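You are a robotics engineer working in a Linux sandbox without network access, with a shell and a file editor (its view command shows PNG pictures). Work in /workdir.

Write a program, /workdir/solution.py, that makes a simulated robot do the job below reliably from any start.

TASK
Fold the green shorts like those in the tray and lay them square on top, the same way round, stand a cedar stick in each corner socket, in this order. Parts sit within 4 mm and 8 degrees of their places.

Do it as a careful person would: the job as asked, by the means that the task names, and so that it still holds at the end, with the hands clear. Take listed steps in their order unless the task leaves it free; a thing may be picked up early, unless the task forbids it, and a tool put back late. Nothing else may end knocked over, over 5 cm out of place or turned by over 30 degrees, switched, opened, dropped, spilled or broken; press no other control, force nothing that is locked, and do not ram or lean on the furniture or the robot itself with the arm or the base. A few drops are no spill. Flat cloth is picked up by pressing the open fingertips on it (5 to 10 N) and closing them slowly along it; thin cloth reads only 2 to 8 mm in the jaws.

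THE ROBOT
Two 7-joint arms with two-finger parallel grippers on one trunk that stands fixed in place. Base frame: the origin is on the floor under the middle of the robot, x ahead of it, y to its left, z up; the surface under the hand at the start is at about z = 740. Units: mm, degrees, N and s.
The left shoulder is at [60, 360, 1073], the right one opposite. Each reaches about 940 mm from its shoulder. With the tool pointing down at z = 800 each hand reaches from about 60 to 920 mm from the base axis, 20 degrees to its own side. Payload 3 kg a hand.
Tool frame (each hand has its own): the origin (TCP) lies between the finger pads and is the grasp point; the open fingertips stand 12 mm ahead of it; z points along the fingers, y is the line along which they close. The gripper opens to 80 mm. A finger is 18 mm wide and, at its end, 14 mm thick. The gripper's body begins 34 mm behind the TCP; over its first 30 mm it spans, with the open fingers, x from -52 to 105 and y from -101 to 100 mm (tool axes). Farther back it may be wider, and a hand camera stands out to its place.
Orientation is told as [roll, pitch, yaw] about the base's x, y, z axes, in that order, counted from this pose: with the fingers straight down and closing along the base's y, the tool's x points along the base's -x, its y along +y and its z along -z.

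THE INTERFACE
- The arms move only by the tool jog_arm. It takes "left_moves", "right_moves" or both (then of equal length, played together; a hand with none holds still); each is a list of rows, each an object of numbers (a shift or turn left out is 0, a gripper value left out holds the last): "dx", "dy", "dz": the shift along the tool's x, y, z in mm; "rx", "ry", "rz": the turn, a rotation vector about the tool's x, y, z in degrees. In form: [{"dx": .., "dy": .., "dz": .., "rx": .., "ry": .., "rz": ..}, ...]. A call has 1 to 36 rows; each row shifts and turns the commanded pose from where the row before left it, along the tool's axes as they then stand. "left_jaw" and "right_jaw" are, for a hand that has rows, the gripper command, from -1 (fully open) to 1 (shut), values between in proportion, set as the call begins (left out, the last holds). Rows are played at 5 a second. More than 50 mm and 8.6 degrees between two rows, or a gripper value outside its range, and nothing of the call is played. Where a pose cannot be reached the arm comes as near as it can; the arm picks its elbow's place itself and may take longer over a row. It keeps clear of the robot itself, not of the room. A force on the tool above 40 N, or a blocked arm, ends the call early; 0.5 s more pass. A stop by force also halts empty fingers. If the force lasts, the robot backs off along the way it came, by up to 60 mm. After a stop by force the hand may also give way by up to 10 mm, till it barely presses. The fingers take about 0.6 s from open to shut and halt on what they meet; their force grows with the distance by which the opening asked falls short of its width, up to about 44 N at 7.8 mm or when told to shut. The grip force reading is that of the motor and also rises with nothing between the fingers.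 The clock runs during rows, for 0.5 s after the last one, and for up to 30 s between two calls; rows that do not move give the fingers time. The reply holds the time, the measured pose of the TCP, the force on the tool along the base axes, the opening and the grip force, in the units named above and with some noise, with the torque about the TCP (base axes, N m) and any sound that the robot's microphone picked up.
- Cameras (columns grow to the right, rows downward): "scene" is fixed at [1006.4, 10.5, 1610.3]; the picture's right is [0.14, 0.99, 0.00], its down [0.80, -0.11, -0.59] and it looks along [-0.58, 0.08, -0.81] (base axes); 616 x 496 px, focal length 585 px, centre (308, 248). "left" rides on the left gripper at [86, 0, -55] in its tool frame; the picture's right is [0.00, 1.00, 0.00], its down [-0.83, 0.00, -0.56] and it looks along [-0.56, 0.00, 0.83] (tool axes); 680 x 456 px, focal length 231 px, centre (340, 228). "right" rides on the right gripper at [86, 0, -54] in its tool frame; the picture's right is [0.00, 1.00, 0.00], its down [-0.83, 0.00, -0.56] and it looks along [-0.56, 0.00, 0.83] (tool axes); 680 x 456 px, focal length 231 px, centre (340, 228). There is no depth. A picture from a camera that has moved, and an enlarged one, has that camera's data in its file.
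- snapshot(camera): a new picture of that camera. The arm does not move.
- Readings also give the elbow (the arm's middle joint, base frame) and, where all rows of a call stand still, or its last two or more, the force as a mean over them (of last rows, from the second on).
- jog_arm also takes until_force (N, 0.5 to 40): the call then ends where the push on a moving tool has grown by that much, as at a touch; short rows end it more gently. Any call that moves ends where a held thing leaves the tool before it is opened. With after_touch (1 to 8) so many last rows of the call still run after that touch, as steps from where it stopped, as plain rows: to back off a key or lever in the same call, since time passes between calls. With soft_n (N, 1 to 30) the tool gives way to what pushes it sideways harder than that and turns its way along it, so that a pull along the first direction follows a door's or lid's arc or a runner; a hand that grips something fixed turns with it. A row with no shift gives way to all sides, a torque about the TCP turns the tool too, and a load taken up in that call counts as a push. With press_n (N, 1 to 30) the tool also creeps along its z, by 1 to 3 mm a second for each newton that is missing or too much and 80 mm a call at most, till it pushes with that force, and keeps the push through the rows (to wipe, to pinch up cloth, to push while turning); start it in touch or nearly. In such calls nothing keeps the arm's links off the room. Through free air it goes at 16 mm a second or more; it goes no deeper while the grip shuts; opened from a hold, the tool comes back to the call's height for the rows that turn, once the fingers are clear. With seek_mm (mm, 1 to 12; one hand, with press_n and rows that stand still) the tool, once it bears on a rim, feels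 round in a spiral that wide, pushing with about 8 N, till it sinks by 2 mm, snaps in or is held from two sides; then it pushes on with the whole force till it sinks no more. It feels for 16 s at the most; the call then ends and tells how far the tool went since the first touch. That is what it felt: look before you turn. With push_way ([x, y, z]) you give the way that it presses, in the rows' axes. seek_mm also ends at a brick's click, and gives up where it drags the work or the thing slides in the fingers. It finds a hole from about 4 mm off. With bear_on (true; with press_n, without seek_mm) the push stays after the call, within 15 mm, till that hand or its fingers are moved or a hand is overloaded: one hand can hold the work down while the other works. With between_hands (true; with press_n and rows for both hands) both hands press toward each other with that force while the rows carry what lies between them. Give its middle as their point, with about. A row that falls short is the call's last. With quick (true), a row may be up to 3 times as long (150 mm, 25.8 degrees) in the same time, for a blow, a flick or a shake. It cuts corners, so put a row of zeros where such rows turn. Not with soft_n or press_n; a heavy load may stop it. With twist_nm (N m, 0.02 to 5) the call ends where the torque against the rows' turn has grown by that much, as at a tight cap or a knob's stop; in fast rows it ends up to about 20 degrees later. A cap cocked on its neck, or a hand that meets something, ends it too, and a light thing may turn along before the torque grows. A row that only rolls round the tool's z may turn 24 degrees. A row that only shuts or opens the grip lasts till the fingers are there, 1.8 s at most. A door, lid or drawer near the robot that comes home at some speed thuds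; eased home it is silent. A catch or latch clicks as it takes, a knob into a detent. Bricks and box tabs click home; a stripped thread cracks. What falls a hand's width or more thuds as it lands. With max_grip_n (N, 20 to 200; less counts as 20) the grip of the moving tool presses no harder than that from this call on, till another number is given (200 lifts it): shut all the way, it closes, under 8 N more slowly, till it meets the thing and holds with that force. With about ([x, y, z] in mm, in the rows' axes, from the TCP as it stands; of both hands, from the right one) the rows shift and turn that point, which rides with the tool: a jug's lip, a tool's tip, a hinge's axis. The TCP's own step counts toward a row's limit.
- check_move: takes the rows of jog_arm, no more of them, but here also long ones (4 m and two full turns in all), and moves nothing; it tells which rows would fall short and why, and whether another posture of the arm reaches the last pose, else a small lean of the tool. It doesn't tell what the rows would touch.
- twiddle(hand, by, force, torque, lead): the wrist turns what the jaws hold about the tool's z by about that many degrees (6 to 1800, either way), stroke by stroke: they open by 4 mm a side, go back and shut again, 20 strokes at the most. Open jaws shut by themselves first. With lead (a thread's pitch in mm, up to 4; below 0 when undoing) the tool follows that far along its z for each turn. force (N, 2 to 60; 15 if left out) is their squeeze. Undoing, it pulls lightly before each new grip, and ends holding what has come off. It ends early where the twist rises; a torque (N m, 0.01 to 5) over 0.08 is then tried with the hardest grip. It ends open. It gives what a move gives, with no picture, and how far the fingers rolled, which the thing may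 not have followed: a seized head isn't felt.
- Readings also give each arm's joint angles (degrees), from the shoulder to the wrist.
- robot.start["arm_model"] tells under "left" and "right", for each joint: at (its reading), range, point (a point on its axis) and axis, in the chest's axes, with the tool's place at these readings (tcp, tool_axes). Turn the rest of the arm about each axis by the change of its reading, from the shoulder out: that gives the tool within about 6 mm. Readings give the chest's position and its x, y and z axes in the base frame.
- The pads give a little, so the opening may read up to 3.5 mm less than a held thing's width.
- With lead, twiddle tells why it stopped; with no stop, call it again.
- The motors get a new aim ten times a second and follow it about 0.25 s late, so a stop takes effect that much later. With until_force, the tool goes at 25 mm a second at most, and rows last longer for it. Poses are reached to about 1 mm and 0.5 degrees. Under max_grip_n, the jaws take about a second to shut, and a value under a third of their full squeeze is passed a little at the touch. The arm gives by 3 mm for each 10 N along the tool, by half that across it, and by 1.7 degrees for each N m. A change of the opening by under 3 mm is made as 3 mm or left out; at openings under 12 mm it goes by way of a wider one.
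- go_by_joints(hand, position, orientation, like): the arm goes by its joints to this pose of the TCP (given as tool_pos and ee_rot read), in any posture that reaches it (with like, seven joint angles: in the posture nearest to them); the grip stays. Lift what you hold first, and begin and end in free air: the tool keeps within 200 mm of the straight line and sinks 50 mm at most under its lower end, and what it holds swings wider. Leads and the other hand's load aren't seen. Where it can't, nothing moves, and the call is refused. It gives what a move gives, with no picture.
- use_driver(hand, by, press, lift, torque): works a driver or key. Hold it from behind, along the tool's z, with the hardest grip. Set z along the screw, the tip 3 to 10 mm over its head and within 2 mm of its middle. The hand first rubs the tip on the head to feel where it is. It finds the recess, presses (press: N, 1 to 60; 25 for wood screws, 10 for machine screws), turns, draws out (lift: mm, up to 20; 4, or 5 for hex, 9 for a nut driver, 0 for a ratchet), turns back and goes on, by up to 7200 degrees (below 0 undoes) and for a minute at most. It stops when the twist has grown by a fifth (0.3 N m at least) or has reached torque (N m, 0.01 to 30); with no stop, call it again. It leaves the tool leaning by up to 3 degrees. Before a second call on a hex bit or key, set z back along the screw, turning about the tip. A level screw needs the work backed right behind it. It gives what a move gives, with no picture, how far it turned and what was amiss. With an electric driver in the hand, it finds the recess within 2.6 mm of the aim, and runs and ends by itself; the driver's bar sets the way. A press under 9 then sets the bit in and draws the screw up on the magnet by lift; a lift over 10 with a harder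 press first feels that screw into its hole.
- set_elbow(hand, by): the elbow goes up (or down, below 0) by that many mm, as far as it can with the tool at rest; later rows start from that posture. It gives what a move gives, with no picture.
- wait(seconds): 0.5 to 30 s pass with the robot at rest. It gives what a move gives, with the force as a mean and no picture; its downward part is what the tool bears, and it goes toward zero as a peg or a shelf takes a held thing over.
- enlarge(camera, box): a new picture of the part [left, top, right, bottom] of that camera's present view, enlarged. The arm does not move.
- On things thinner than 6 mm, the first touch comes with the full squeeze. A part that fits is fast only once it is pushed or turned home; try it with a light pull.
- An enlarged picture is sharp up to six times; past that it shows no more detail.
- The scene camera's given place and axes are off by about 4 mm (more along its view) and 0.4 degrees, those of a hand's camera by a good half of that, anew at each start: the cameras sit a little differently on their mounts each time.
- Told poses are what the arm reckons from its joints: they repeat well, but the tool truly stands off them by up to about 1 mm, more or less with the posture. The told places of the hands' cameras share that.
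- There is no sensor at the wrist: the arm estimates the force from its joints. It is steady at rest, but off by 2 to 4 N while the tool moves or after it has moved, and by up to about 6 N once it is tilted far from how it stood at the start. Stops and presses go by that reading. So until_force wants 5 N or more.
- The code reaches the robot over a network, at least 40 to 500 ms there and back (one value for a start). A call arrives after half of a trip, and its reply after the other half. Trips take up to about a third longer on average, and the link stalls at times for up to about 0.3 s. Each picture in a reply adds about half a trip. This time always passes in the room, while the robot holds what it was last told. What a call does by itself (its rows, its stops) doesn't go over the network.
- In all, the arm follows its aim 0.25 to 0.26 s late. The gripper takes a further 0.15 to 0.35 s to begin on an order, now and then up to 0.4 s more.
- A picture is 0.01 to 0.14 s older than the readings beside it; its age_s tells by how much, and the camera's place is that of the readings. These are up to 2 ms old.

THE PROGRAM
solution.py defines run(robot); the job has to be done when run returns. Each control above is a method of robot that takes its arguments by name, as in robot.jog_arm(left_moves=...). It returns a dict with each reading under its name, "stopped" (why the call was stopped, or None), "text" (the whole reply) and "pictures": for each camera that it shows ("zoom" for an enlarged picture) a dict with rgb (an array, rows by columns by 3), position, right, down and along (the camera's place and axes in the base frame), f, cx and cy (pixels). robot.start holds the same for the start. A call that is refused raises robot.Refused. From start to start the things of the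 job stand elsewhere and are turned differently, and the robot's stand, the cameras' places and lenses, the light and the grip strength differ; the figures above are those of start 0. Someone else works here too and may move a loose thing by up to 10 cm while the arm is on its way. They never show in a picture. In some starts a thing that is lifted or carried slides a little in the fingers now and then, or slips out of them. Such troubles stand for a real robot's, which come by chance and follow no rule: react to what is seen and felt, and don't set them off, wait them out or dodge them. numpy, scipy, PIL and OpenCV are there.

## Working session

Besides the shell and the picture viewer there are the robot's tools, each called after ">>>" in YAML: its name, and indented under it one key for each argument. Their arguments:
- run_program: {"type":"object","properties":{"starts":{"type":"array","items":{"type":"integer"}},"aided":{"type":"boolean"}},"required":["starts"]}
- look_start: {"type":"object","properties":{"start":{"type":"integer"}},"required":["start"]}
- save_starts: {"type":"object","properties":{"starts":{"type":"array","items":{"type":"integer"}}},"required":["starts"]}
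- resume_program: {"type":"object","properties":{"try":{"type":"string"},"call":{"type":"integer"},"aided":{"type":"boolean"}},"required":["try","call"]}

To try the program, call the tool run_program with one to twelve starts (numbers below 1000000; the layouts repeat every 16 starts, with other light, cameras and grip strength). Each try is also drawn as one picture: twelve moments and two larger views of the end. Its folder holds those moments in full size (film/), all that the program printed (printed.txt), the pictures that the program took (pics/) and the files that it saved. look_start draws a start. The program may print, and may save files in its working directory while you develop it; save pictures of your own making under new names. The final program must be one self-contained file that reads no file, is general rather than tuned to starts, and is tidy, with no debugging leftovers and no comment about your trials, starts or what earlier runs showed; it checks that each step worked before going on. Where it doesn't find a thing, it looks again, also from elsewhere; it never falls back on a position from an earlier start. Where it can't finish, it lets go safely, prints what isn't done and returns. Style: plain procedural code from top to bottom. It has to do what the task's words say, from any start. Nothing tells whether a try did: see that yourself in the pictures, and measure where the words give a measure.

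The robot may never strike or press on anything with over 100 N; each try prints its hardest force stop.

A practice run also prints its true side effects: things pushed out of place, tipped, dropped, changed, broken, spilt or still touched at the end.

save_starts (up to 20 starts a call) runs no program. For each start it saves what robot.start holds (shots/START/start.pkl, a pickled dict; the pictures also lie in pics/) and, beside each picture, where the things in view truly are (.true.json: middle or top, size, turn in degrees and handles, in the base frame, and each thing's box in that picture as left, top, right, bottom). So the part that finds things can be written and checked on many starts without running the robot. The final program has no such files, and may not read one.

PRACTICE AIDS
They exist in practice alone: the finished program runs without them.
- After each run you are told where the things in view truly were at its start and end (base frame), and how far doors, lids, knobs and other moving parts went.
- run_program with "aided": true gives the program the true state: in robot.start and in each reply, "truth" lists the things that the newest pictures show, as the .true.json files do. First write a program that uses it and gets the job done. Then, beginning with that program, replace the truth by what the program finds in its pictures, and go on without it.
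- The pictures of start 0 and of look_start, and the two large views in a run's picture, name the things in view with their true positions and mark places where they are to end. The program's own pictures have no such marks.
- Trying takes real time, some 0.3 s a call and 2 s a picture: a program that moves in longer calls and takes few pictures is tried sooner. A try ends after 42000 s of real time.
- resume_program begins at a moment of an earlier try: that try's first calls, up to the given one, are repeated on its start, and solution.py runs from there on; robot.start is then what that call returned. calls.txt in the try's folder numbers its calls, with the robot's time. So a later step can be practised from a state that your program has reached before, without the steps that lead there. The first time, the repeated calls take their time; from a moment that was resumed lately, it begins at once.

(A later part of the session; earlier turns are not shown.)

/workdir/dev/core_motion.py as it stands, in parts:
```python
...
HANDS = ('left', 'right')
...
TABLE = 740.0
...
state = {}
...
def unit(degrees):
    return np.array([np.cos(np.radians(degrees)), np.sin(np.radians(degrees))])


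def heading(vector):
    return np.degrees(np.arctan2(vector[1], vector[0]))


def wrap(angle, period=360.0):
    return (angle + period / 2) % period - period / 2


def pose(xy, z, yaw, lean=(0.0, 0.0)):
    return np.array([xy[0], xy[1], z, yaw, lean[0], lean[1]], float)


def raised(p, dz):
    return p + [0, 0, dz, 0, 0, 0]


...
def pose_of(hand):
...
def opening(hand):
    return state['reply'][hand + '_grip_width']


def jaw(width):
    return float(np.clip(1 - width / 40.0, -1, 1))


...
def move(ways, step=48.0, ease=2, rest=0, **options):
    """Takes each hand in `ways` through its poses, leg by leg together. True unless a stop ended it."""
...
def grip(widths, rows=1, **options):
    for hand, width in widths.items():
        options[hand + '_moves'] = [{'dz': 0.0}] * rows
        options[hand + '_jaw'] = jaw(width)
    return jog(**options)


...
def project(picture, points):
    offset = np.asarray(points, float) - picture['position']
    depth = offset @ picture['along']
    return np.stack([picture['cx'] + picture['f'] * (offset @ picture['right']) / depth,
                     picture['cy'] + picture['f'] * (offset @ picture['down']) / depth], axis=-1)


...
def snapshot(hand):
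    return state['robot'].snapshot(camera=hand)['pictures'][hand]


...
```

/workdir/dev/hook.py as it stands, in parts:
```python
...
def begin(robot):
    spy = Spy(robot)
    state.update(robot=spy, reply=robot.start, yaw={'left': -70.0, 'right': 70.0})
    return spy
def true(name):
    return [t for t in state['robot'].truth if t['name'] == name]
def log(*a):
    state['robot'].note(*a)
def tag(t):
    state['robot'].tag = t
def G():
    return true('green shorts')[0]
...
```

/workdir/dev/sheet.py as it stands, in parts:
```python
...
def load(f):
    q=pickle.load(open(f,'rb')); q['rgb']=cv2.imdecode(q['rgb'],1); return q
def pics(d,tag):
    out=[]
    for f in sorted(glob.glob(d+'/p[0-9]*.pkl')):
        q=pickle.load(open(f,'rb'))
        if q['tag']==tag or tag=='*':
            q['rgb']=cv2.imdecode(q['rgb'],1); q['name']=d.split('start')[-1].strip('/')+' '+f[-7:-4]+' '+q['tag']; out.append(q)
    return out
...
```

View /workdir/tmp/s.png

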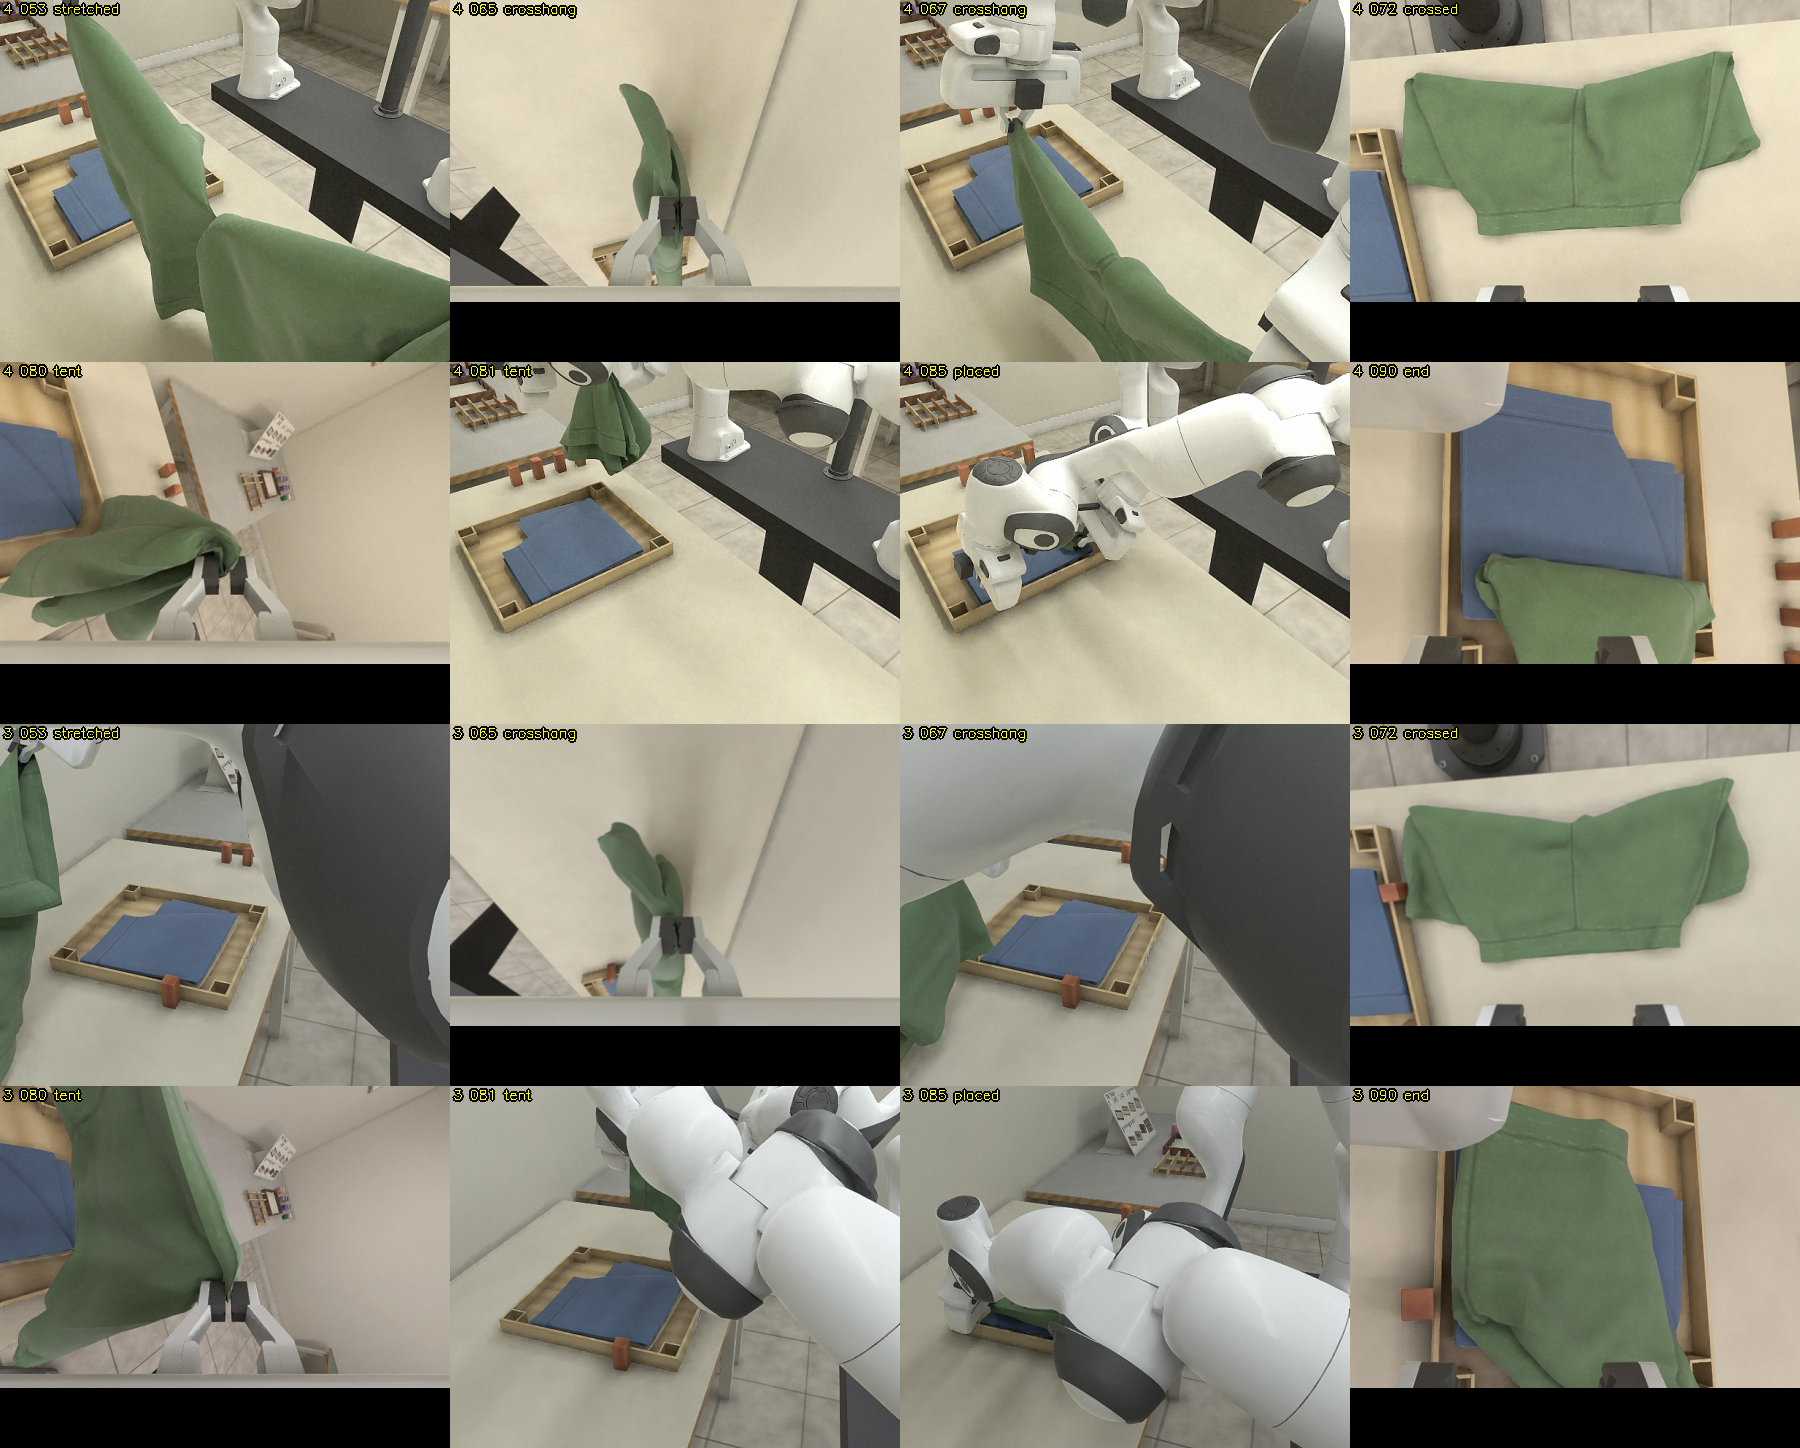

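```bash
cd /workdir
sed -n 56,75p runs/010_start4/calls.txt | cut -c1-160; sed -n 60,74p runs/010_start4/log.txt | cut -c1-330
```

```text
56 128.0 s jog_arm
57 128.3 s snapshot
58 128.7 s enlarge
59 132.3 s jog_arm
60 134.3 s jog_arm
61 136.0 s jog_arm
62 136.2 s snapshot
63 136.6 s snapshot
64 141.1 s jog_arm
65 141.4 s snapshot
66 141.7 s snapshot
67 142.1 s snapshot
68 146.4 s jog_arm
69 147.8 s jog_arm
70 151.7 s jog_arm
71 151.9 s snapshot
72 152.3 s enlarge
73 156.4 s jog_arm
74 158.3 s jog_arm
75 161.5 s jog_arm
59 t=132.3 jog_arm {'left_jaw': -0.5, 'right_jaw': -0.5} | L[14] [379.8, 572.4, 767.0] [-0.2, -0.3, -83.9] F[-1.9, -0.6, -1.8] w59.6 q[-25, 18, -4, 155, 15, 6, -128] | R[14] [431.6, 77.8, 768.0] [0.0, 0.2, 96.0] F[-0.7, 0.0, 0.5] w59.8 q[32, 36, 15, 119, -20, 27, -32]
60 t=134.3 jog_arm {'press_n': 7, 'left_jaw': -0.5, 'right_jaw': -0.5} | L[6] [380.7, 572.0, 753.7] [0.3, -0.3, -83.9] F[-3.7, 0.2, 4.9] w59.4 q[-28, 21, -1, 155, 16, 3, -129] | R[6] [432.5, 77.3, 755.2] [0.1, 0.2, 96.0] F[-1.0, -1.2, 3.7] w59.8 q[32, 37, 15, 118, -21, 26, -31]
61 t=136.0 jog_arm {'press_n': 7, 'max_grip_n': 100, 'left_jaw': 1.0, 'right_jaw': 1.0} | L[2] [380.5, 572.4, 754.3] [-0.3, -0.6, -84.0] F[-4.5, -3.7, 13.9] w3.4 q[-27, 20, -2, 154, 15, 5, -129] | R[2] [431.4, 77.6, 755.5] [0.1, 0.0, 96.4] F[0.5, -0.2, 2.2] w30.4 q[32, 37, 15, 118, -21, 26, -32] STOP stopped in row 1 (left hand)
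62 t=136.0 snapshot {'camera': 'left'} tag=seams TRUE H[[348, 574, 595], [329, 24, 648]] W[[688, 158, 747], [646, 522, 765]] N[673, 355, 742] top769.0 open0.65
63 t=136.0 snapshot {'camera': 'right'} tag=seams TRUE H[[344, 576, 596], [328, 22, 653]] W[[685, 156, 746], [646, 520, 765]] N[671, 353, 742] top769.0 open0.64
64 t=141.1 jog_arm {} | L[18] [729.5, 572.4, 1049.8] [15.0, 0.2, -90.1] F[-2.6, -3.1, -3.2] w3.4 q[-9, 21, -9, 97, 10, 47, -114] | R[18] [730.1, 66.2, 1049.9] [-15.3, -0.1, 90.0] F[-1.7, 1.3, -0.6] w4.3 q[24, 42, 15, 64, -21, 63, -47]
65 t=141.1 snapshot {'camera': 'left'} tag=crosshang TRUE H[[710, 597, 866], [710, 31, 869]] W[[775, 124, 786], [788, 491, 780]] N[763, 321, 771] top1060.0 open0.19
66 t=141.1 snapshot {'camera': 'right'} tag=crosshang TRUE H[[698, 596, 867], [693, 32, 872]] W[[780, 125, 787], [785, 492, 780]] N[764, 321, 771] top1060.0 open0.19
67 t=141.1 snapshot {'camera': 'scene'} tag=crosshang TRUE H[[707, 599, 866], [712, 30, 869]] W[[759, 123, 784], [772, 491, 778]] N[747, 320, 770] top1060.0 open0.17
68 t=146.4 jog_arm {} | L[17] [415.2, 571.5, 769.8] [14.9, -0.2, -90.0] F[-0.8, -3.2, 2.7] w3.4 q[-64, 27, 40, 150, 61, -11, -181] | R[17] [413.9, 66.9, 771.5] [-14.8, 0.0, 89.9] F[0.5, 1.2, 0.1] w4.3 q[44, 31, 3, 126, -47, 17, 2]
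69 t=147.8 jog_arm {'left_jaw': -0.1, 'right_jaw': -0.1} | L[1] [415.3, 571.1, 769.7] [14.9, -0.2, -90.0] F[-1.1, -2.7, 2.5] w43.6 q[-64, 27, 40, 150, 61, -11, -181] | R[1] [414.0, 66.7, 771.3] [-14.8, 0.0, 89.9] F[-0.1, 0.8, 0.1] w44.5 q[44, 31, 3, 126, -47, 17, 2]
70 t=151.7 jog_arm {} | L[16] [597.1, 316.3, 1137.8] [0.3, 21.9, -4.5] F[-0.6, -0.7, -0.9] w43.6 q[-41, 17, 54, 91, -11, 100, 9] | R[16] [429.3, -119.9, 999.5] [0.0, -0.1, 90.1] F[-2.5, 1.0, -0.7] w44.5 q[25, -12, 7, 144, 2, 48, -58]
71 t=151.7 snapshot {'camera': 'left'} tag=crossed TRUE H[[571, 619, 742], [562, 26, 743]] W[[674, 121, 742], [683, 491, 762]] N[683, 319, 742] top774.0 open0.57
72 t=151.7 enlarge {'camera': 'left', 'box': [205, 45, 471, 311]} tag=crossed TRUE H[[571, 619, 742], [562, 26, 743]] W[[674, 121, 742], [683, 491, 762]] N[683, 319, 742] top774.0 open0.57
73 t=156.4 jog_arm {'left_jaw': -0.5, 'right_jaw': -0.5} | L[16] [663.9, 317.7, 767.8] [-0.2, -10.2, -1.5] F[-1.6, -0.8, 2.2] w60.5 q[-25, 41, 26, 116, -48, 20, 36] | R[16] [438.7, 325.1, 769.4] [0.2, 38.1, 178.7] F[0.4, 1.7, 0.2] w60.5 q[60, 63, 8, 68, -61, 49, -72]
```

```bash
cd /workdir && cat > dev/e8.py <<'E'
def run(robot):
    spy = begin(robot); state['yaw'] = {'left': 0.0, 'right': 90.0}
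    ps = {'left': pose((510, 480), 756, -90), 'right': pose((505, 150), 756, 90)}
    move({h: [raised(p, 110)] for h, p in ps.items()})
    for wl, wr, force, slow in [(40, 60, 7, 0), (60, 80, 7, 0), (40, 60, 7, 1), (80, 30, 7, 1), (40, 60, 15, 1), (60, 30, 25, 1), (40, 80, 25, 0)]:
        w = {'left': wl, 'right': wr}
        move({h: [raised(p, 10)] for h, p in ps.items()}, **{h + '_jaw': jaw(w[h]) for h in ps})
        grip(w, rows=6, press_n=force); z = [pose_of(h)[2] for h in HANDS]; f = [state['reply'][h + '_contact_force'][2] for h in HANDS]
        r = grip({h: 0 for h in ps}, rows=2, press_n=force, max_grip_n=100 if slow else 200); st = r['stopped']
        grip({h: 0 for h in ps}, rows=1); o1 = [opening(h) for h in HANDS]
        move({h: [raised(p, 100)] for h, p in ps.items()}, step=25, rest=2)
        tag('up'); snapshot('scene'); H = np.array(G()['own_corners'])
        print(wl, wr, force, slow, 'z', z, 'f', f, 'open', o1, [opening(h) for h in HANDS], 'Hz', H[:2, 2], st)
        move({h: [raised(p, 2)] for h, p in ps.items()}, step=25)
        grip(w); move({h: [raised(p, 40)] for h, p in ps.items()})
    tag('end'); snapshot('scene')
E
cat dev/core_motion.py dev/hook.py dev/e8.py > solution.py
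```

```text
(no output)
```

>>> resume_program:
  try: "010_start4"
  call: 70
  aided: true

```text
start 4: the program ran to its end; ended at 302 s after 65 calls; force stops 1, the hardest at 55 N; side effects: wk shorts is still touched; picture: runs/011_start4/film.png
truly, at the start (base frame, mm): green shorts middle [672.0, 314.0, 765.0], its own corners (two of the hem, then the upper outer ends) [[681.0, 233.0, 741.0], [721.0, 369.0, 741.0], [686.0, 349.0, 773.0], [689.0, 308.0, 750.0]], the middle of its top edge [733.0, 405.0, 751.0], 25% lying open; cedar stick middle [413.0, -273.0, 771.0], turned 174.0 degrees; cedar stick middle [450.0, 24.0, 771.0], turned -94.0 degrees; cedar stick middle [431.0, -187.0, 771.0], turned -157.0 degrees; cedar stick middle [403.0, -97.0, 771.0], turned 63.0 degrees; folded blue shorts middle [686.0, -198.0, 770.0], turned -89.0 degrees; folded beige shorts middle [670.0, -209.0, 754.0], turned -91.0 degrees; storage tray middle [685.0, -200.0, 758.0], turned -90.0 degrees
truly, at the end (base frame, mm): green shorts middle [513.0, 315.0, 761.0], its own corners (two of the hem, then the upper outer ends) [[541.0, 529.0, 741.0], [580.0, 76.0, 742.0], [593.0, 142.0, 741.0], [545.0, 474.0, 741.0]], the middle of its top edge [515.0, 314.0, 741.0], 31% lying open; cedar stick middle [660.0, -535.0, 771.0], turned -180.0 degrees; cedar stick middle [452.0, -535.0, 771.0], turned -90.0 degrees; cedar stick middle [591.0, -534.0, 771.0], turned -180.0 degrees; cedar stick middle [519.0, -535.0, 771.0], turned 90.0 degrees; folded blue shorts middle [676.0, -170.0, 770.0], turned -90.0 degrees; folded beige shorts middle [660.0, -181.0, 754.0], turned -91.0 degrees; storage tray middle [675.0, -172.0, 758.0], turned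 -90.0 degrees
40 60 7 0 z [np.float64(756.7), np.float64(757.9)] f [7.0, 3.9] open [2.9, 3.8] [2.9, 3.8] Hz [741. 743.] None
60 80 7 0 z [np.float64(761.2), np.float64(757.8)] f [1.1, 3.8] open [7.7, 13.0] [7.6, 12.6] Hz [741. 745.] None
40 60 7 1 z [np.float64(762.2), np.float64(758.9)] f [4.3, 4.3] open [10.3, 7.7] [8.6, 6.5] Hz [752. 758.] None
80 30 7 1 z [np.float64(758.2), np.float64(759.6)] f [2.9, 5.7] open [11.2, 6.7] [10.8, 5.4] Hz [788. 752.] None
40 60 15 1 z [np.float64(756.9), np.float64(757.5)] f [12.9, 12.7] open [11.9, 7.9] [10.1, 7.0] Hz [773. 752.] None
60 30 25 1 z [np.float64(756.7), np.float64(757.2)] f [22.1, 24.5] open [14.2, 7.2] [11.2, 6.7] Hz [776. 749.] None
40 80 25 0 z [np.float64(756.8), np.float64(755.4)] f [23.2, 25.3] open [13.9, 8.8] [12.2, 8.5] Hz [777. 761.] None
```

```bash
cd /workdir && python3 dev/sheet.py tmp/s.png 4 450 up,end runs/011_start4
```

```text
(no output)
```

View /workdir/tmp/s.png

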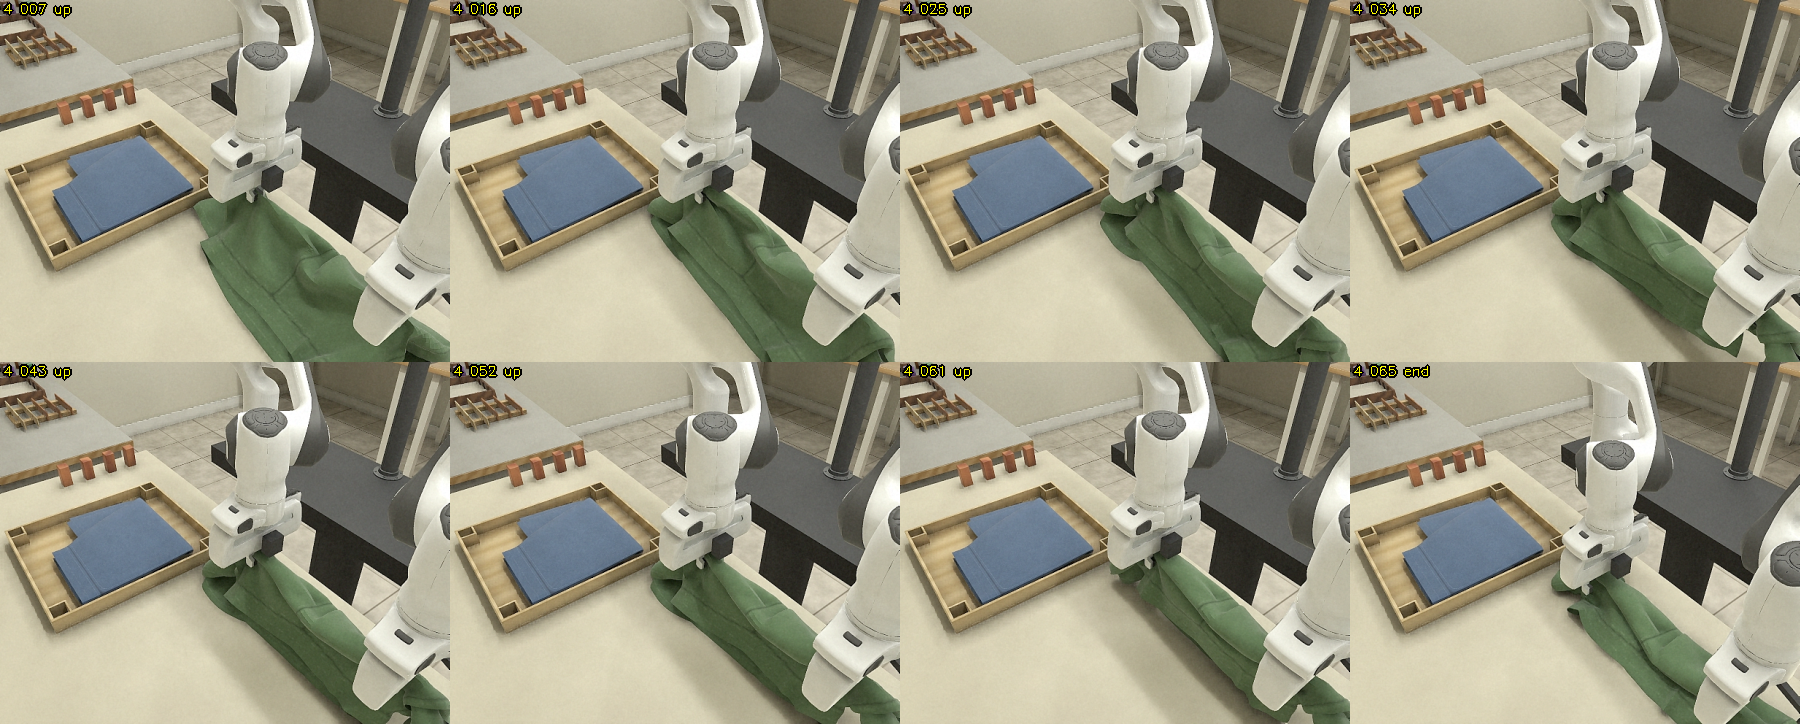

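```bash
cd /workdir && grep -oh "tag=[a-z0-9]*" runs/009_start*/log.txt | sort | uniq -c; python3 dev/sheet.py tmp/s.png 6 300 flat:-1,halved:-1 runs/009_start{9,10,11,15,25,26,27,31,42,43,47,58}
```

```text
     48 tag=aim
     18 tag=band
     18 tag=band2
     18 tag=cross
     18 tag=draped
     18 tag=end1
     18 tag=end2
     18 tag=flat
     18 tag=halved
     48 tag=hang1
     48 tag=hang2
     27 tag=hanging
     27 tag=hanging2
     24 tag=in
     27 tag=legs
     18 tag=long
     24 tag=near
     18 tag=seam
     24 tag=shut
     27 tag=stretched
     27 tag=tent
```

View /workdir/tmp/s.png

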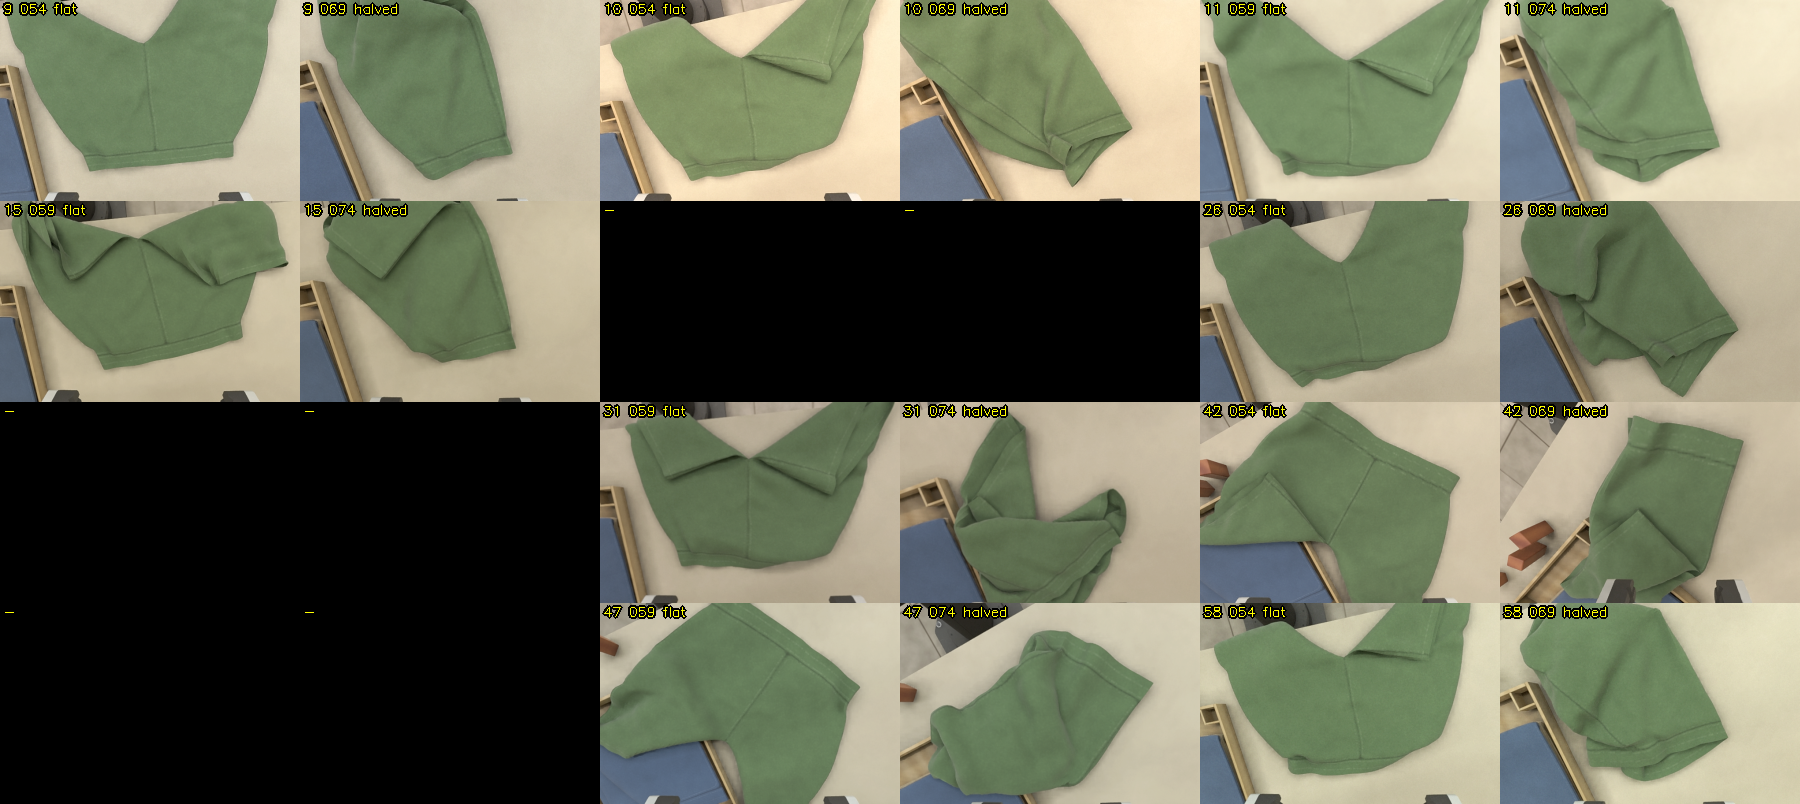

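```bash
cd /workdir
cat > tmp/col.py <<'E'
import sys,glob; sys.path.insert(0,'dev'); from sheet import *
import numpy as np
rows=[]
for d in sorted(glob.glob('runs/010_*')+glob.glob('runs/009_*')):
    for tag in ('lay1','lay2','flat'):
        for p in pics(d,tag)[-1:]:
            a=cv2.GaussianBlur(p['rgb'].astype(np.float32),(0,0),1.2)+1; gr=np.log(a[...,1]/a[...,0]); gb=np.log(a[...,1]/a[...,2])
            m=(gr>0.12)&(gb>0.1); m=cv2.erode(m.astype(np.uint8),np.ones((9,9)))>0
            t=(gr<0.1)&(a.mean(2)>120); t=cv2.erode(t.astype(np.uint8),np.ones((9,9)))>0
            if m.sum()>500: rows.append([*np.percentile(gr[m],[1,50]),*np.percentile(gb[m],[1,50]),*np.percentile(gr[t],[50,99]),*np.percentile(gb[t],[50,99])])
r=np.array(rows); np.set_printoptions(precision=2,suppress=True); print(len(r),'cloth gr1 gr50 gb1 gb50 | table gr50 gr99 gb50 gb99'); print(r.min(0),np.median(r,0),r.max(0),sep='\n')
E
python3 tmp/col.py; for s in 0 11 3; do grep -n "jog_arm" runs/010_start$s/log.txt | head -20 | grep "right_jaw': 1.0" | cut -c1-200; done
```

```text
38 cloth gr1 gr50 gb1 gb50 | table gr50 gr99 gb50 gb99
[ 0.13  0.14  0.27  0.35 -0.13 -0.11  0.12  0.14]
[ 0.16  0.22  0.34  0.4  -0.06 -0.05  0.17  0.2 ]
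[ 0.22  0.26  0.43  0.45 -0.02  0.    0.21  0.45]
3:2 t=4.1 jog_arm {'right_jaw': 1.0} | R[1] [491.1, -277.0, 787.3] [0.0, 0.1, 27.9] F[-0.8, -0.2, 3.2] w28.1 q[8, 18, 1, 147, -2, 14, -15]
8:7 t=13.6 jog_arm {'right_jaw': 1.0} | R[1] [464.2, -102.2, 788.4] [0.2, 0.2, 33.1] F[-1.6, -2.3, 2.5] w28.1 q[23, 22, 7, 139, -8, 18, 5]
13:12 t=24.3 jog_arm {'right_jaw': 1.0} | R[1] [455.8, -48.3, 787.2] [0.0, -0.1, -17.0] F[-0.7, -1.7, 1.9] w28.1 q[33, 24, 4, 135, -5, 20, 58]
18:17 t=35.0 jog_arm {'right_jaw': 1.0} | R[1] [461.2, 112.3, 873.7] [-0.1, -0.2, 12.5] F[-1.5, -0.7, 1.5] w0.0 q[40, 27, 9, 111, -6, 41, 41]
3:2 t=4.7 jog_arm {'right_jaw': 1.0} | R[1] [300.7, -25.3, 787.1] [0.0, 0.2, -38.0] F[0.1, -0.5, 0.7] w28.0 q[30, 17, 18, 151, -24, 13, 109]
8:7 t=17.9 jog_arm {'right_jaw': 1.0} | R[1] [410.1, 79.2, 788.6] [0.1, 0.0, -10.3] F[-1.6, -1.5, 1.6] w28.0 q[37, 31, 12, 123, -14, 26, 71]
3:2 t=4.4 jog_arm {'right_jaw': 1.0} | R[1] [476.7, -462.4, 787.2] [0.1, -0.1, -35.9] F[-0.7, -1.6, -0.9] w28.1 q[-11, 17, -2, 149, 3, 12, 19]
8:7 t=14.4 jog_arm {'right_jaw': 1.0} | R[1] [499.0, -400.5, 788.2] [0.3, 0.0, 22.7] F[0.8, -1.2, 0.4] w28.1 q[-12, 18, 5, 147, -6, 14, -23]
13:12 t=25.8 jog_arm {'right_jaw': 1.0} | R[1] [441.8, -179.7, 787.0] [0.0, 0.1, 20.4] F[1.6, 0.3, -0.5] w28.1 q[9, 17, 12, 150, -16, 13, 17]
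18:17 t=37.5 jog_arm {'right_jaw': 1.0} | R[1] [580.9, -101.6, 873.9] [0.1, 0.3, 14.9] F[-0.6, -0.1, 0.9] w0.0 q[11, 22, 15, 120, -9, 38, 17]
```

```bash
cd /workdir && sed -n 17,18p runs/010_start0/log.txt | cut -c1-420; sed -n 17p runs/010_start3/log.txt | cut -c1-420; sed -n 8,12p runs/010_start11/log.txt | cut -c1-320; grep -h "STOP" runs/010_start*/log.txt | sed 's/|.*STOP/ STOP/' | cut -c1-200
```

```text
16 t=33.8 jog_arm {'right_jaw': -0.38} | R[17] [461.2, 112.2, 873.7] [-0.1, -0.2, 12.5] F[-1.5, -0.7, 1.4] w55.1 q[40, 27, 9, 111, -7, 41, 41] !! right hand out of reach, approached as far as the arm can: row 14 (row 14: the arm would meet the other arm; short by 35.0 mm and 1.0 degrees)
17 t=35.0 jog_arm {'right_jaw': 1.0} | R[1] [461.2, 112.3, 873.7] [-0.1, -0.2, 12.5] F[-1.5, -0.7, 1.5] w0.0 q[40, 27, 9, 111, -6, 41, 41]
16 t=35.9 jog_arm {'right_jaw': -0.38} | R[17] [580.9, -101.3, 873.9] [0.1, 0.3, 14.9] F[-0.7, -0.3, 1.0] w55.1 q[11, 22, 15, 120, -9, 38, 17] !! right hand out of reach, approached as far as the arm can: row 13 (row 13: the arm would meet the other arm; short by 36.0 mm and 1.0 degrees)
7 t=17.9 jog_arm {'right_jaw': 1.0} | R[1] [410.1, 79.2, 788.6] [0.1, 0.0, -10.3] F[-1.6, -1.5, 1.6] w28.0 q[37, 31, 12, 123, -14, 26, 71]
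8 t=20.1 jog_arm {} | R[18] [448.6, -43.5, 862.3] [0.1, 0.0, -7.7] F[-2.5, -2.3, 1.1] w0.0 q[23, 13, 14, 137, -6, 29, 51] STOP stopped in row 6 (right hand): the held thing left the tool; the commanded pose  !! stopped in row 6 (right hand): the held thing left the tool; the commanded pose is now the measured one
9 t=21.5 jog_arm {'right_jaw': -0.38} | R[1] [448.6, -43.6, 862.4] [0.1, -0.1, -7.7] F[-2.3, -2.2, 0.9] w55.2 q[23, 13, 14, 137, -6, 29, 51]
10 t=24.4 jog_arm {} | R[11] [590.1, -484.9, 857.5] [0.1, 0.3, 0.0] F[0.1, -1.3, 1.0] w55.2 q[-12, 19, 0, 128, 0, 32, -13]
11 t=27.4 jog_arm {'left_jaw': -0.75, 'right_jaw': -1} | L[11] [556.0, 378.0, 773.2] [0.1, 0.0, -0.1] F[0.0, -1.0, 5.3] w70.0 q[-1, 26, 0, 136, 0, 17, -2] | R[11] [448.2, -209.8, 1019.3] [-0.2, -0.3, 60.0] F[-1.2, -3.6, 2.0] w80.0 q[6, -19, 14, 147, 6, 51, -43]
38 t=87.6 jog_arm {'press_n': 12, 'max_grip_n': 200, 'left_jaw': 1.0, 'right_jaw': 1.0}  STOP stopped in row 1 (left hand): the force on the tool passed its limit at 67 N (th
41 t=89.8 jog_arm {}  STOP stopped in row 6 (left hand): the held thing left the tool; the commanded pose i !! stopped in row 6 (left hand): the held thing left the tool; the commanded pose is now the
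8 t=20.1 jog_arm {}  STOP stopped in row 6 (right hand): the held thing left the tool; the commanded pose  !! stopped in row 6 (right hand): the held thing left the tool; the commanded pose is now the
41 t=87.2 jog_arm {}  STOP stopped in row 4 (left hand): the held thing left the tool; the commanded pose i !! stopped in row 4 (left hand): the held thing left the tool; the commanded pose is now the
88 t=192.2 jog_arm {}  STOP stopped in row 7 (left hand): the force on the tool passed its limit at 53 N (th
61 t=136.0 jog_arm {'press_n': 7, 'max_grip_n': 100, 'left_jaw': 1.0, 'right_jaw': 1.0}  STOP stopped in row 1 (left hand): the force on the tool passed its limit at 55 N (th
88 t=180.3 jog_arm {}  STOP stopped in row 7 (right hand): the force on the tool passed its limit at 54 N (t
78 t=160.4 jog_arm {}  STOP stopped in row 2 (left hand): the arm was blocked; the commanded pose is now the !! left hand out of reach, approached as far as the arm can: row 2 (row 2: joint 4 at its e
54 t=118.7 jog_arm {}  STOP stopped in row 6 (right hand): the held thing left the tool; the commanded pose  !! stopped in row 6 (right hand): the held thing left the tool; the commanded pose is now t
```

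```bash
cd /workdir && python3 - <<'E'
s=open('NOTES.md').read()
s=s.replace("- force stops 53-67 N in run 010 came in pinches within 40 mm of the table edge (keep fingers on the table).","- run 010 force stops: 55 and 67 N in pinches within 40 mm of the table edge (keep fingers on the table); 53/54 N in the last move where both hands changed places.\n- move the idle arm aside first (else 'would meet the other arm'). Slips end a call with 'the held thing left the tool'; a slipped stick may lie down.")
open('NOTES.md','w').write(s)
E
cat > dev/core_see.py <<'E'
def overhead(picture, z, centre, radius, cell=2.0):
    """The picture redrawn as a map of level z: its colours, where it has any, and each cell's x and y."""
    span = np.arange(-radius, radius + cell / 2, cell)
    places = np.stack(np.meshgrid(centre[0] + span, centre[1] + span, indexing='ij'), axis=-1)
    points = np.dstack([places, np.full(places.shape[:2], z)])
    pixels = project(picture, points).astype(np.float32)
    height, width = picture['rgb'].shape[:2]
    seen = ((points - picture['position']) @ picture['along'] > 1) & (pixels > 1).all(-1) & (pixels < [width - 2, height - 2]).all(-1)
    colours = cv2.remap(cv2.GaussianBlur(picture['rgb'], (0, 0), 1.0), pixels - 0.5, None, cv2.INTER_LINEAR)
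    return colours * seen[..., None], seen, places


def tints(colours):
    """How far green stands above red, and above blue, as logarithms."""
    level = np.log(colours.astype(np.float32) + 4)
    return level[..., 1] - level[..., 0], level[..., 1] - level[..., 2]


def green(colours):
    over_red, over_blue = tints(colours)
    return (over_red > 0.06) & (over_blue > 0.16)


def largest(mask):
    labels, count = ndimage.label(ndimage.binary_opening(mask, np.ones((3, 3))))
    if count == 0:
        return labels > 0
    return ndimage.binary_fill_holes(labels == 1 + np.argmax(np.bincount(labels.ravel())[1:]))


def cloth_in(picture, centre, radius=600.0, z=TABLE + 8):
    """The places that the green shorts cover."""
    colours, seen, places = overhead(picture, z, centre, radius)
    return places[largest(green(colours) & seen)]


def tip_of(points, way):
    """The outline's farthest tip along `way`, and the direction from it into the cloth."""
    along = points @ way
    tip = points[along > along.max() - 4].mean(axis=0)
    tip = tip + way * (along.max() - tip @ way)
    inward = points[np.linalg.norm(points - tip, axis=1) < 55].mean(axis=0) - tip
    return tip, inward / np.linalg.norm(inward)


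E
cat > tmp/heap.py <<'E'
import sys,pickle,json; sys.path.insert(0,'dev')
ns={}; exec(open('dev/core_motion.py').read()+open('dev/core_see.py').read(),ns); globals().update(ns)
for k in range(16):
    s=pickle.load(open(f'shots/{k}/start.pkl','rb')); g=None
    for c in ('scene','left','right'):
        for t in json.load(open(f'shots/{k}/pics/000_{c}.true.json'))['things']:
            if t['name']=='green shorts': g=t
    c=np.array(g['centre'][:2]); phi=heading(np.array(g['neck'][:2])-c); out=[]
    for cam in ('scene','left'):
        P=cloth_in(s['pictures'][cam],(650,300),z=760)
        if len(P)<100: out.append(None); continue
        m=P.mean(0); far=P[np.argmax(np.linalg.norm(P-m,axis=1))]; d=m-c
        out.append((len(P)*4//100,int(d@unit(phi)),int(d@unit(phi+90)),int(wrap(heading(far-m)-phi))))
    print(k,c,int(phi),out)
E
python3 tmp/heap.py
```

```text
0 [628. 281.] 85 [(562, -11, 0, -88), (642, 0, 4, -96)]
1 [729. 333.] 86 [(481, -11, 17, -108), (643, -2, -3, 124)]
2 [731. 193.] 86 [(590, -17, 8, 128), (673, 1, -4, -98)]
3 [689. 146.] 54 [(591, -8, -1, -93), (637, 4, 1, -94)]
4 [672. 314.] 56 [(483, -32, -7, -75), (705, 12, -3, 127)]
5 [621. 341.] 62 [(482, -24, -5, -83), (681, 9, -1, 128)]
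6 [744. 178.] 45 [(520, -13, 5, -84), (670, 9, 0, -95)]
7 [683. 333.] 89 [(634, -3, 11, -97), (708, 6, -9, -96)]
8 [745. 306.] 45 [(612, -3, -11, -106), (639, 2, 0, -95)]
9 [463. 287.] 78 [(706, 18, 0, 133), (557, -1, -9, -96)]
10 [623. 313.] 84 [(724, 13, -6, 131), (609, -2, 3, -96)]
11 [556. 377.] 91 [(479, -30, -1, -90), (649, 4, -3, -96)]
12 [681. 309.] 62 [(579, -10, 5, -84), (646, 0, 0, -94)]
13 [679. 252.] 86 [(455, -13, 20, -107), (670, 3, -3, -96)]
14 [569. 223.] 57 [(480, -25, -3, -79), (673, 6, -1, 128)]
15 [537. 290.] 62 [(533, -11, -3, -85), (608, 0, 0, -96)]
```

```bash
cd /workdir && cat >> dev/core_see.py <<'E'
def long_axis(points):
    """The heading of the outline's long axis, toward its narrow end."""
    offsets = points - points.mean(axis=0)
    axis = np.linalg.eigh(offsets.T @ offsets)[1][:, 1]
    return heading(axis * np.sign(np.sum((offsets @ axis) ** 3)))


E
sed -i 's/int(wrap(heading(far-m)-phi))/int(wrap(long_axis(P)-phi))/' tmp/heap.py; python3 tmp/heap.py
```

```text
0 [628. 281.] 85 [(562, -11, 0, -109), (642, 0, 4, -94)]
1 [729. 333.] 86 [(481, -11, 17, 44), (643, -2, -3, -80)]
2 [731. 193.] 86 [(590, -17, 8, 129), (673, 1, -4, -90)]
3 [689. 146.] 54 [(591, -8, -1, -79), (637, 4, 1, -117)]
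4 [672. 314.] 56 [(483, -32, -7, -87), (705, 12, -3, -81)]
5 [621. 341.] 62 [(482, -24, -5, -97), (681, 9, -1, -124)]
6 [744. 178.] 45 [(520, -13, 5, -100), (670, 9, 0, -133)]
7 [683. 333.] 89 [(634, -3, 11, -105), (708, 6, -9, -84)]
8 [745. 306.] 45 [(612, -3, -11, 52), (639, 2, 0, -104)]
9 [463. 287.] 78 [(706, 18, 0, 30), (557, -1, -9, -119)]
10 [623. 313.] 84 [(724, 13, -6, 2), (609, -2, 3, -98)]
11 [556. 377.] 91 [(479, -30, -1, -83), (649, 4, -3, -97)]
12 [681. 309.] 62 [(579, -10, 5, -108), (646, 0, 0, -90)]
13 [679. 252.] 86 [(455, -13, 20, 44), (670, 3, -3, -85)]
14 [569. 223.] 57 [(480, -25, -3, -92), (673, 6, -1, -116)]
15 [537. 290.] 62 [(533, -11, -3, -108), (608, 0, 0, -102)]
```

```bash
cd /workdir && python3 - <<'E'
s=open('dev/core_see.py').read()
s=s[:s.index('def long_axis')]+'''def narrow_end(points):
    """The heading from the outline's middle to its narrowest end."""
    ends = [points[np.argmax(points @ unit(angle))] for angle in range(0, 360, 10)]
    ends = [points[np.linalg.norm(points - end, axis=1) < 150] for end in ends]
    return heading(min(ends, key=len).mean(axis=0) - points.mean(axis=0))


'''
open('dev/core_see.py','w').write(s)
E
sed -i 's/long_axis/narrow_end/' tmp/heap.py; python3 tmp/heap.py
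```

```text
0 [628. 281.] 85 [(562, -11, 0, -97), (642, 0, 4, -99)]
1 [729. 333.] 86 [(481, -11, 17, -110), (643, -2, -3, 128)]
2 [731. 193.] 86 [(590, -17, 8, 137), (673, 1, -4, -99)]
3 [689. 146.] 54 [(591, -8, -1, -94), (637, 4, 1, -100)]
4 [672. 314.] 56 [(483, -32, -7, -84), (705, 12, -3, 133)]
5 [621. 341.] 62 [(482, -24, -5, -91), (681, 9, -1, 134)]
6 [744. 178.] 45 [(520, -13, 5, -93), (670, 9, 0, 134)]
7 [683. 333.] 89 [(634, -3, 11, -100), (708, 6, -9, -99)]
8 [745. 306.] 45 [(612, -3, -11, -103), (639, 2, 0, -100)]
9 [463. 287.] 78 [(706, 18, 0, 142), (557, -1, -9, -102)]
10 [623. 313.] 84 [(724, 13, -6, 140), (609, -2, 3, -99)]
11 [556. 377.] 91 [(479, -30, -1, -91), (649, 4, -3, -100)]
12 [681. 309.] 62 [(579, -10, 5, -96), (646, 0, 0, -98)]
13 [679. 252.] 86 [(455, -13, 20, -111), (670, 3, -3, -98)]
14 [569. 223.] 57 [(480, -25, -3, -88), (673, 6, -1, 135)]
15 [537. 290.] 62 [(533, -11, -3, -96), (608, 0, 0, -100)]
```

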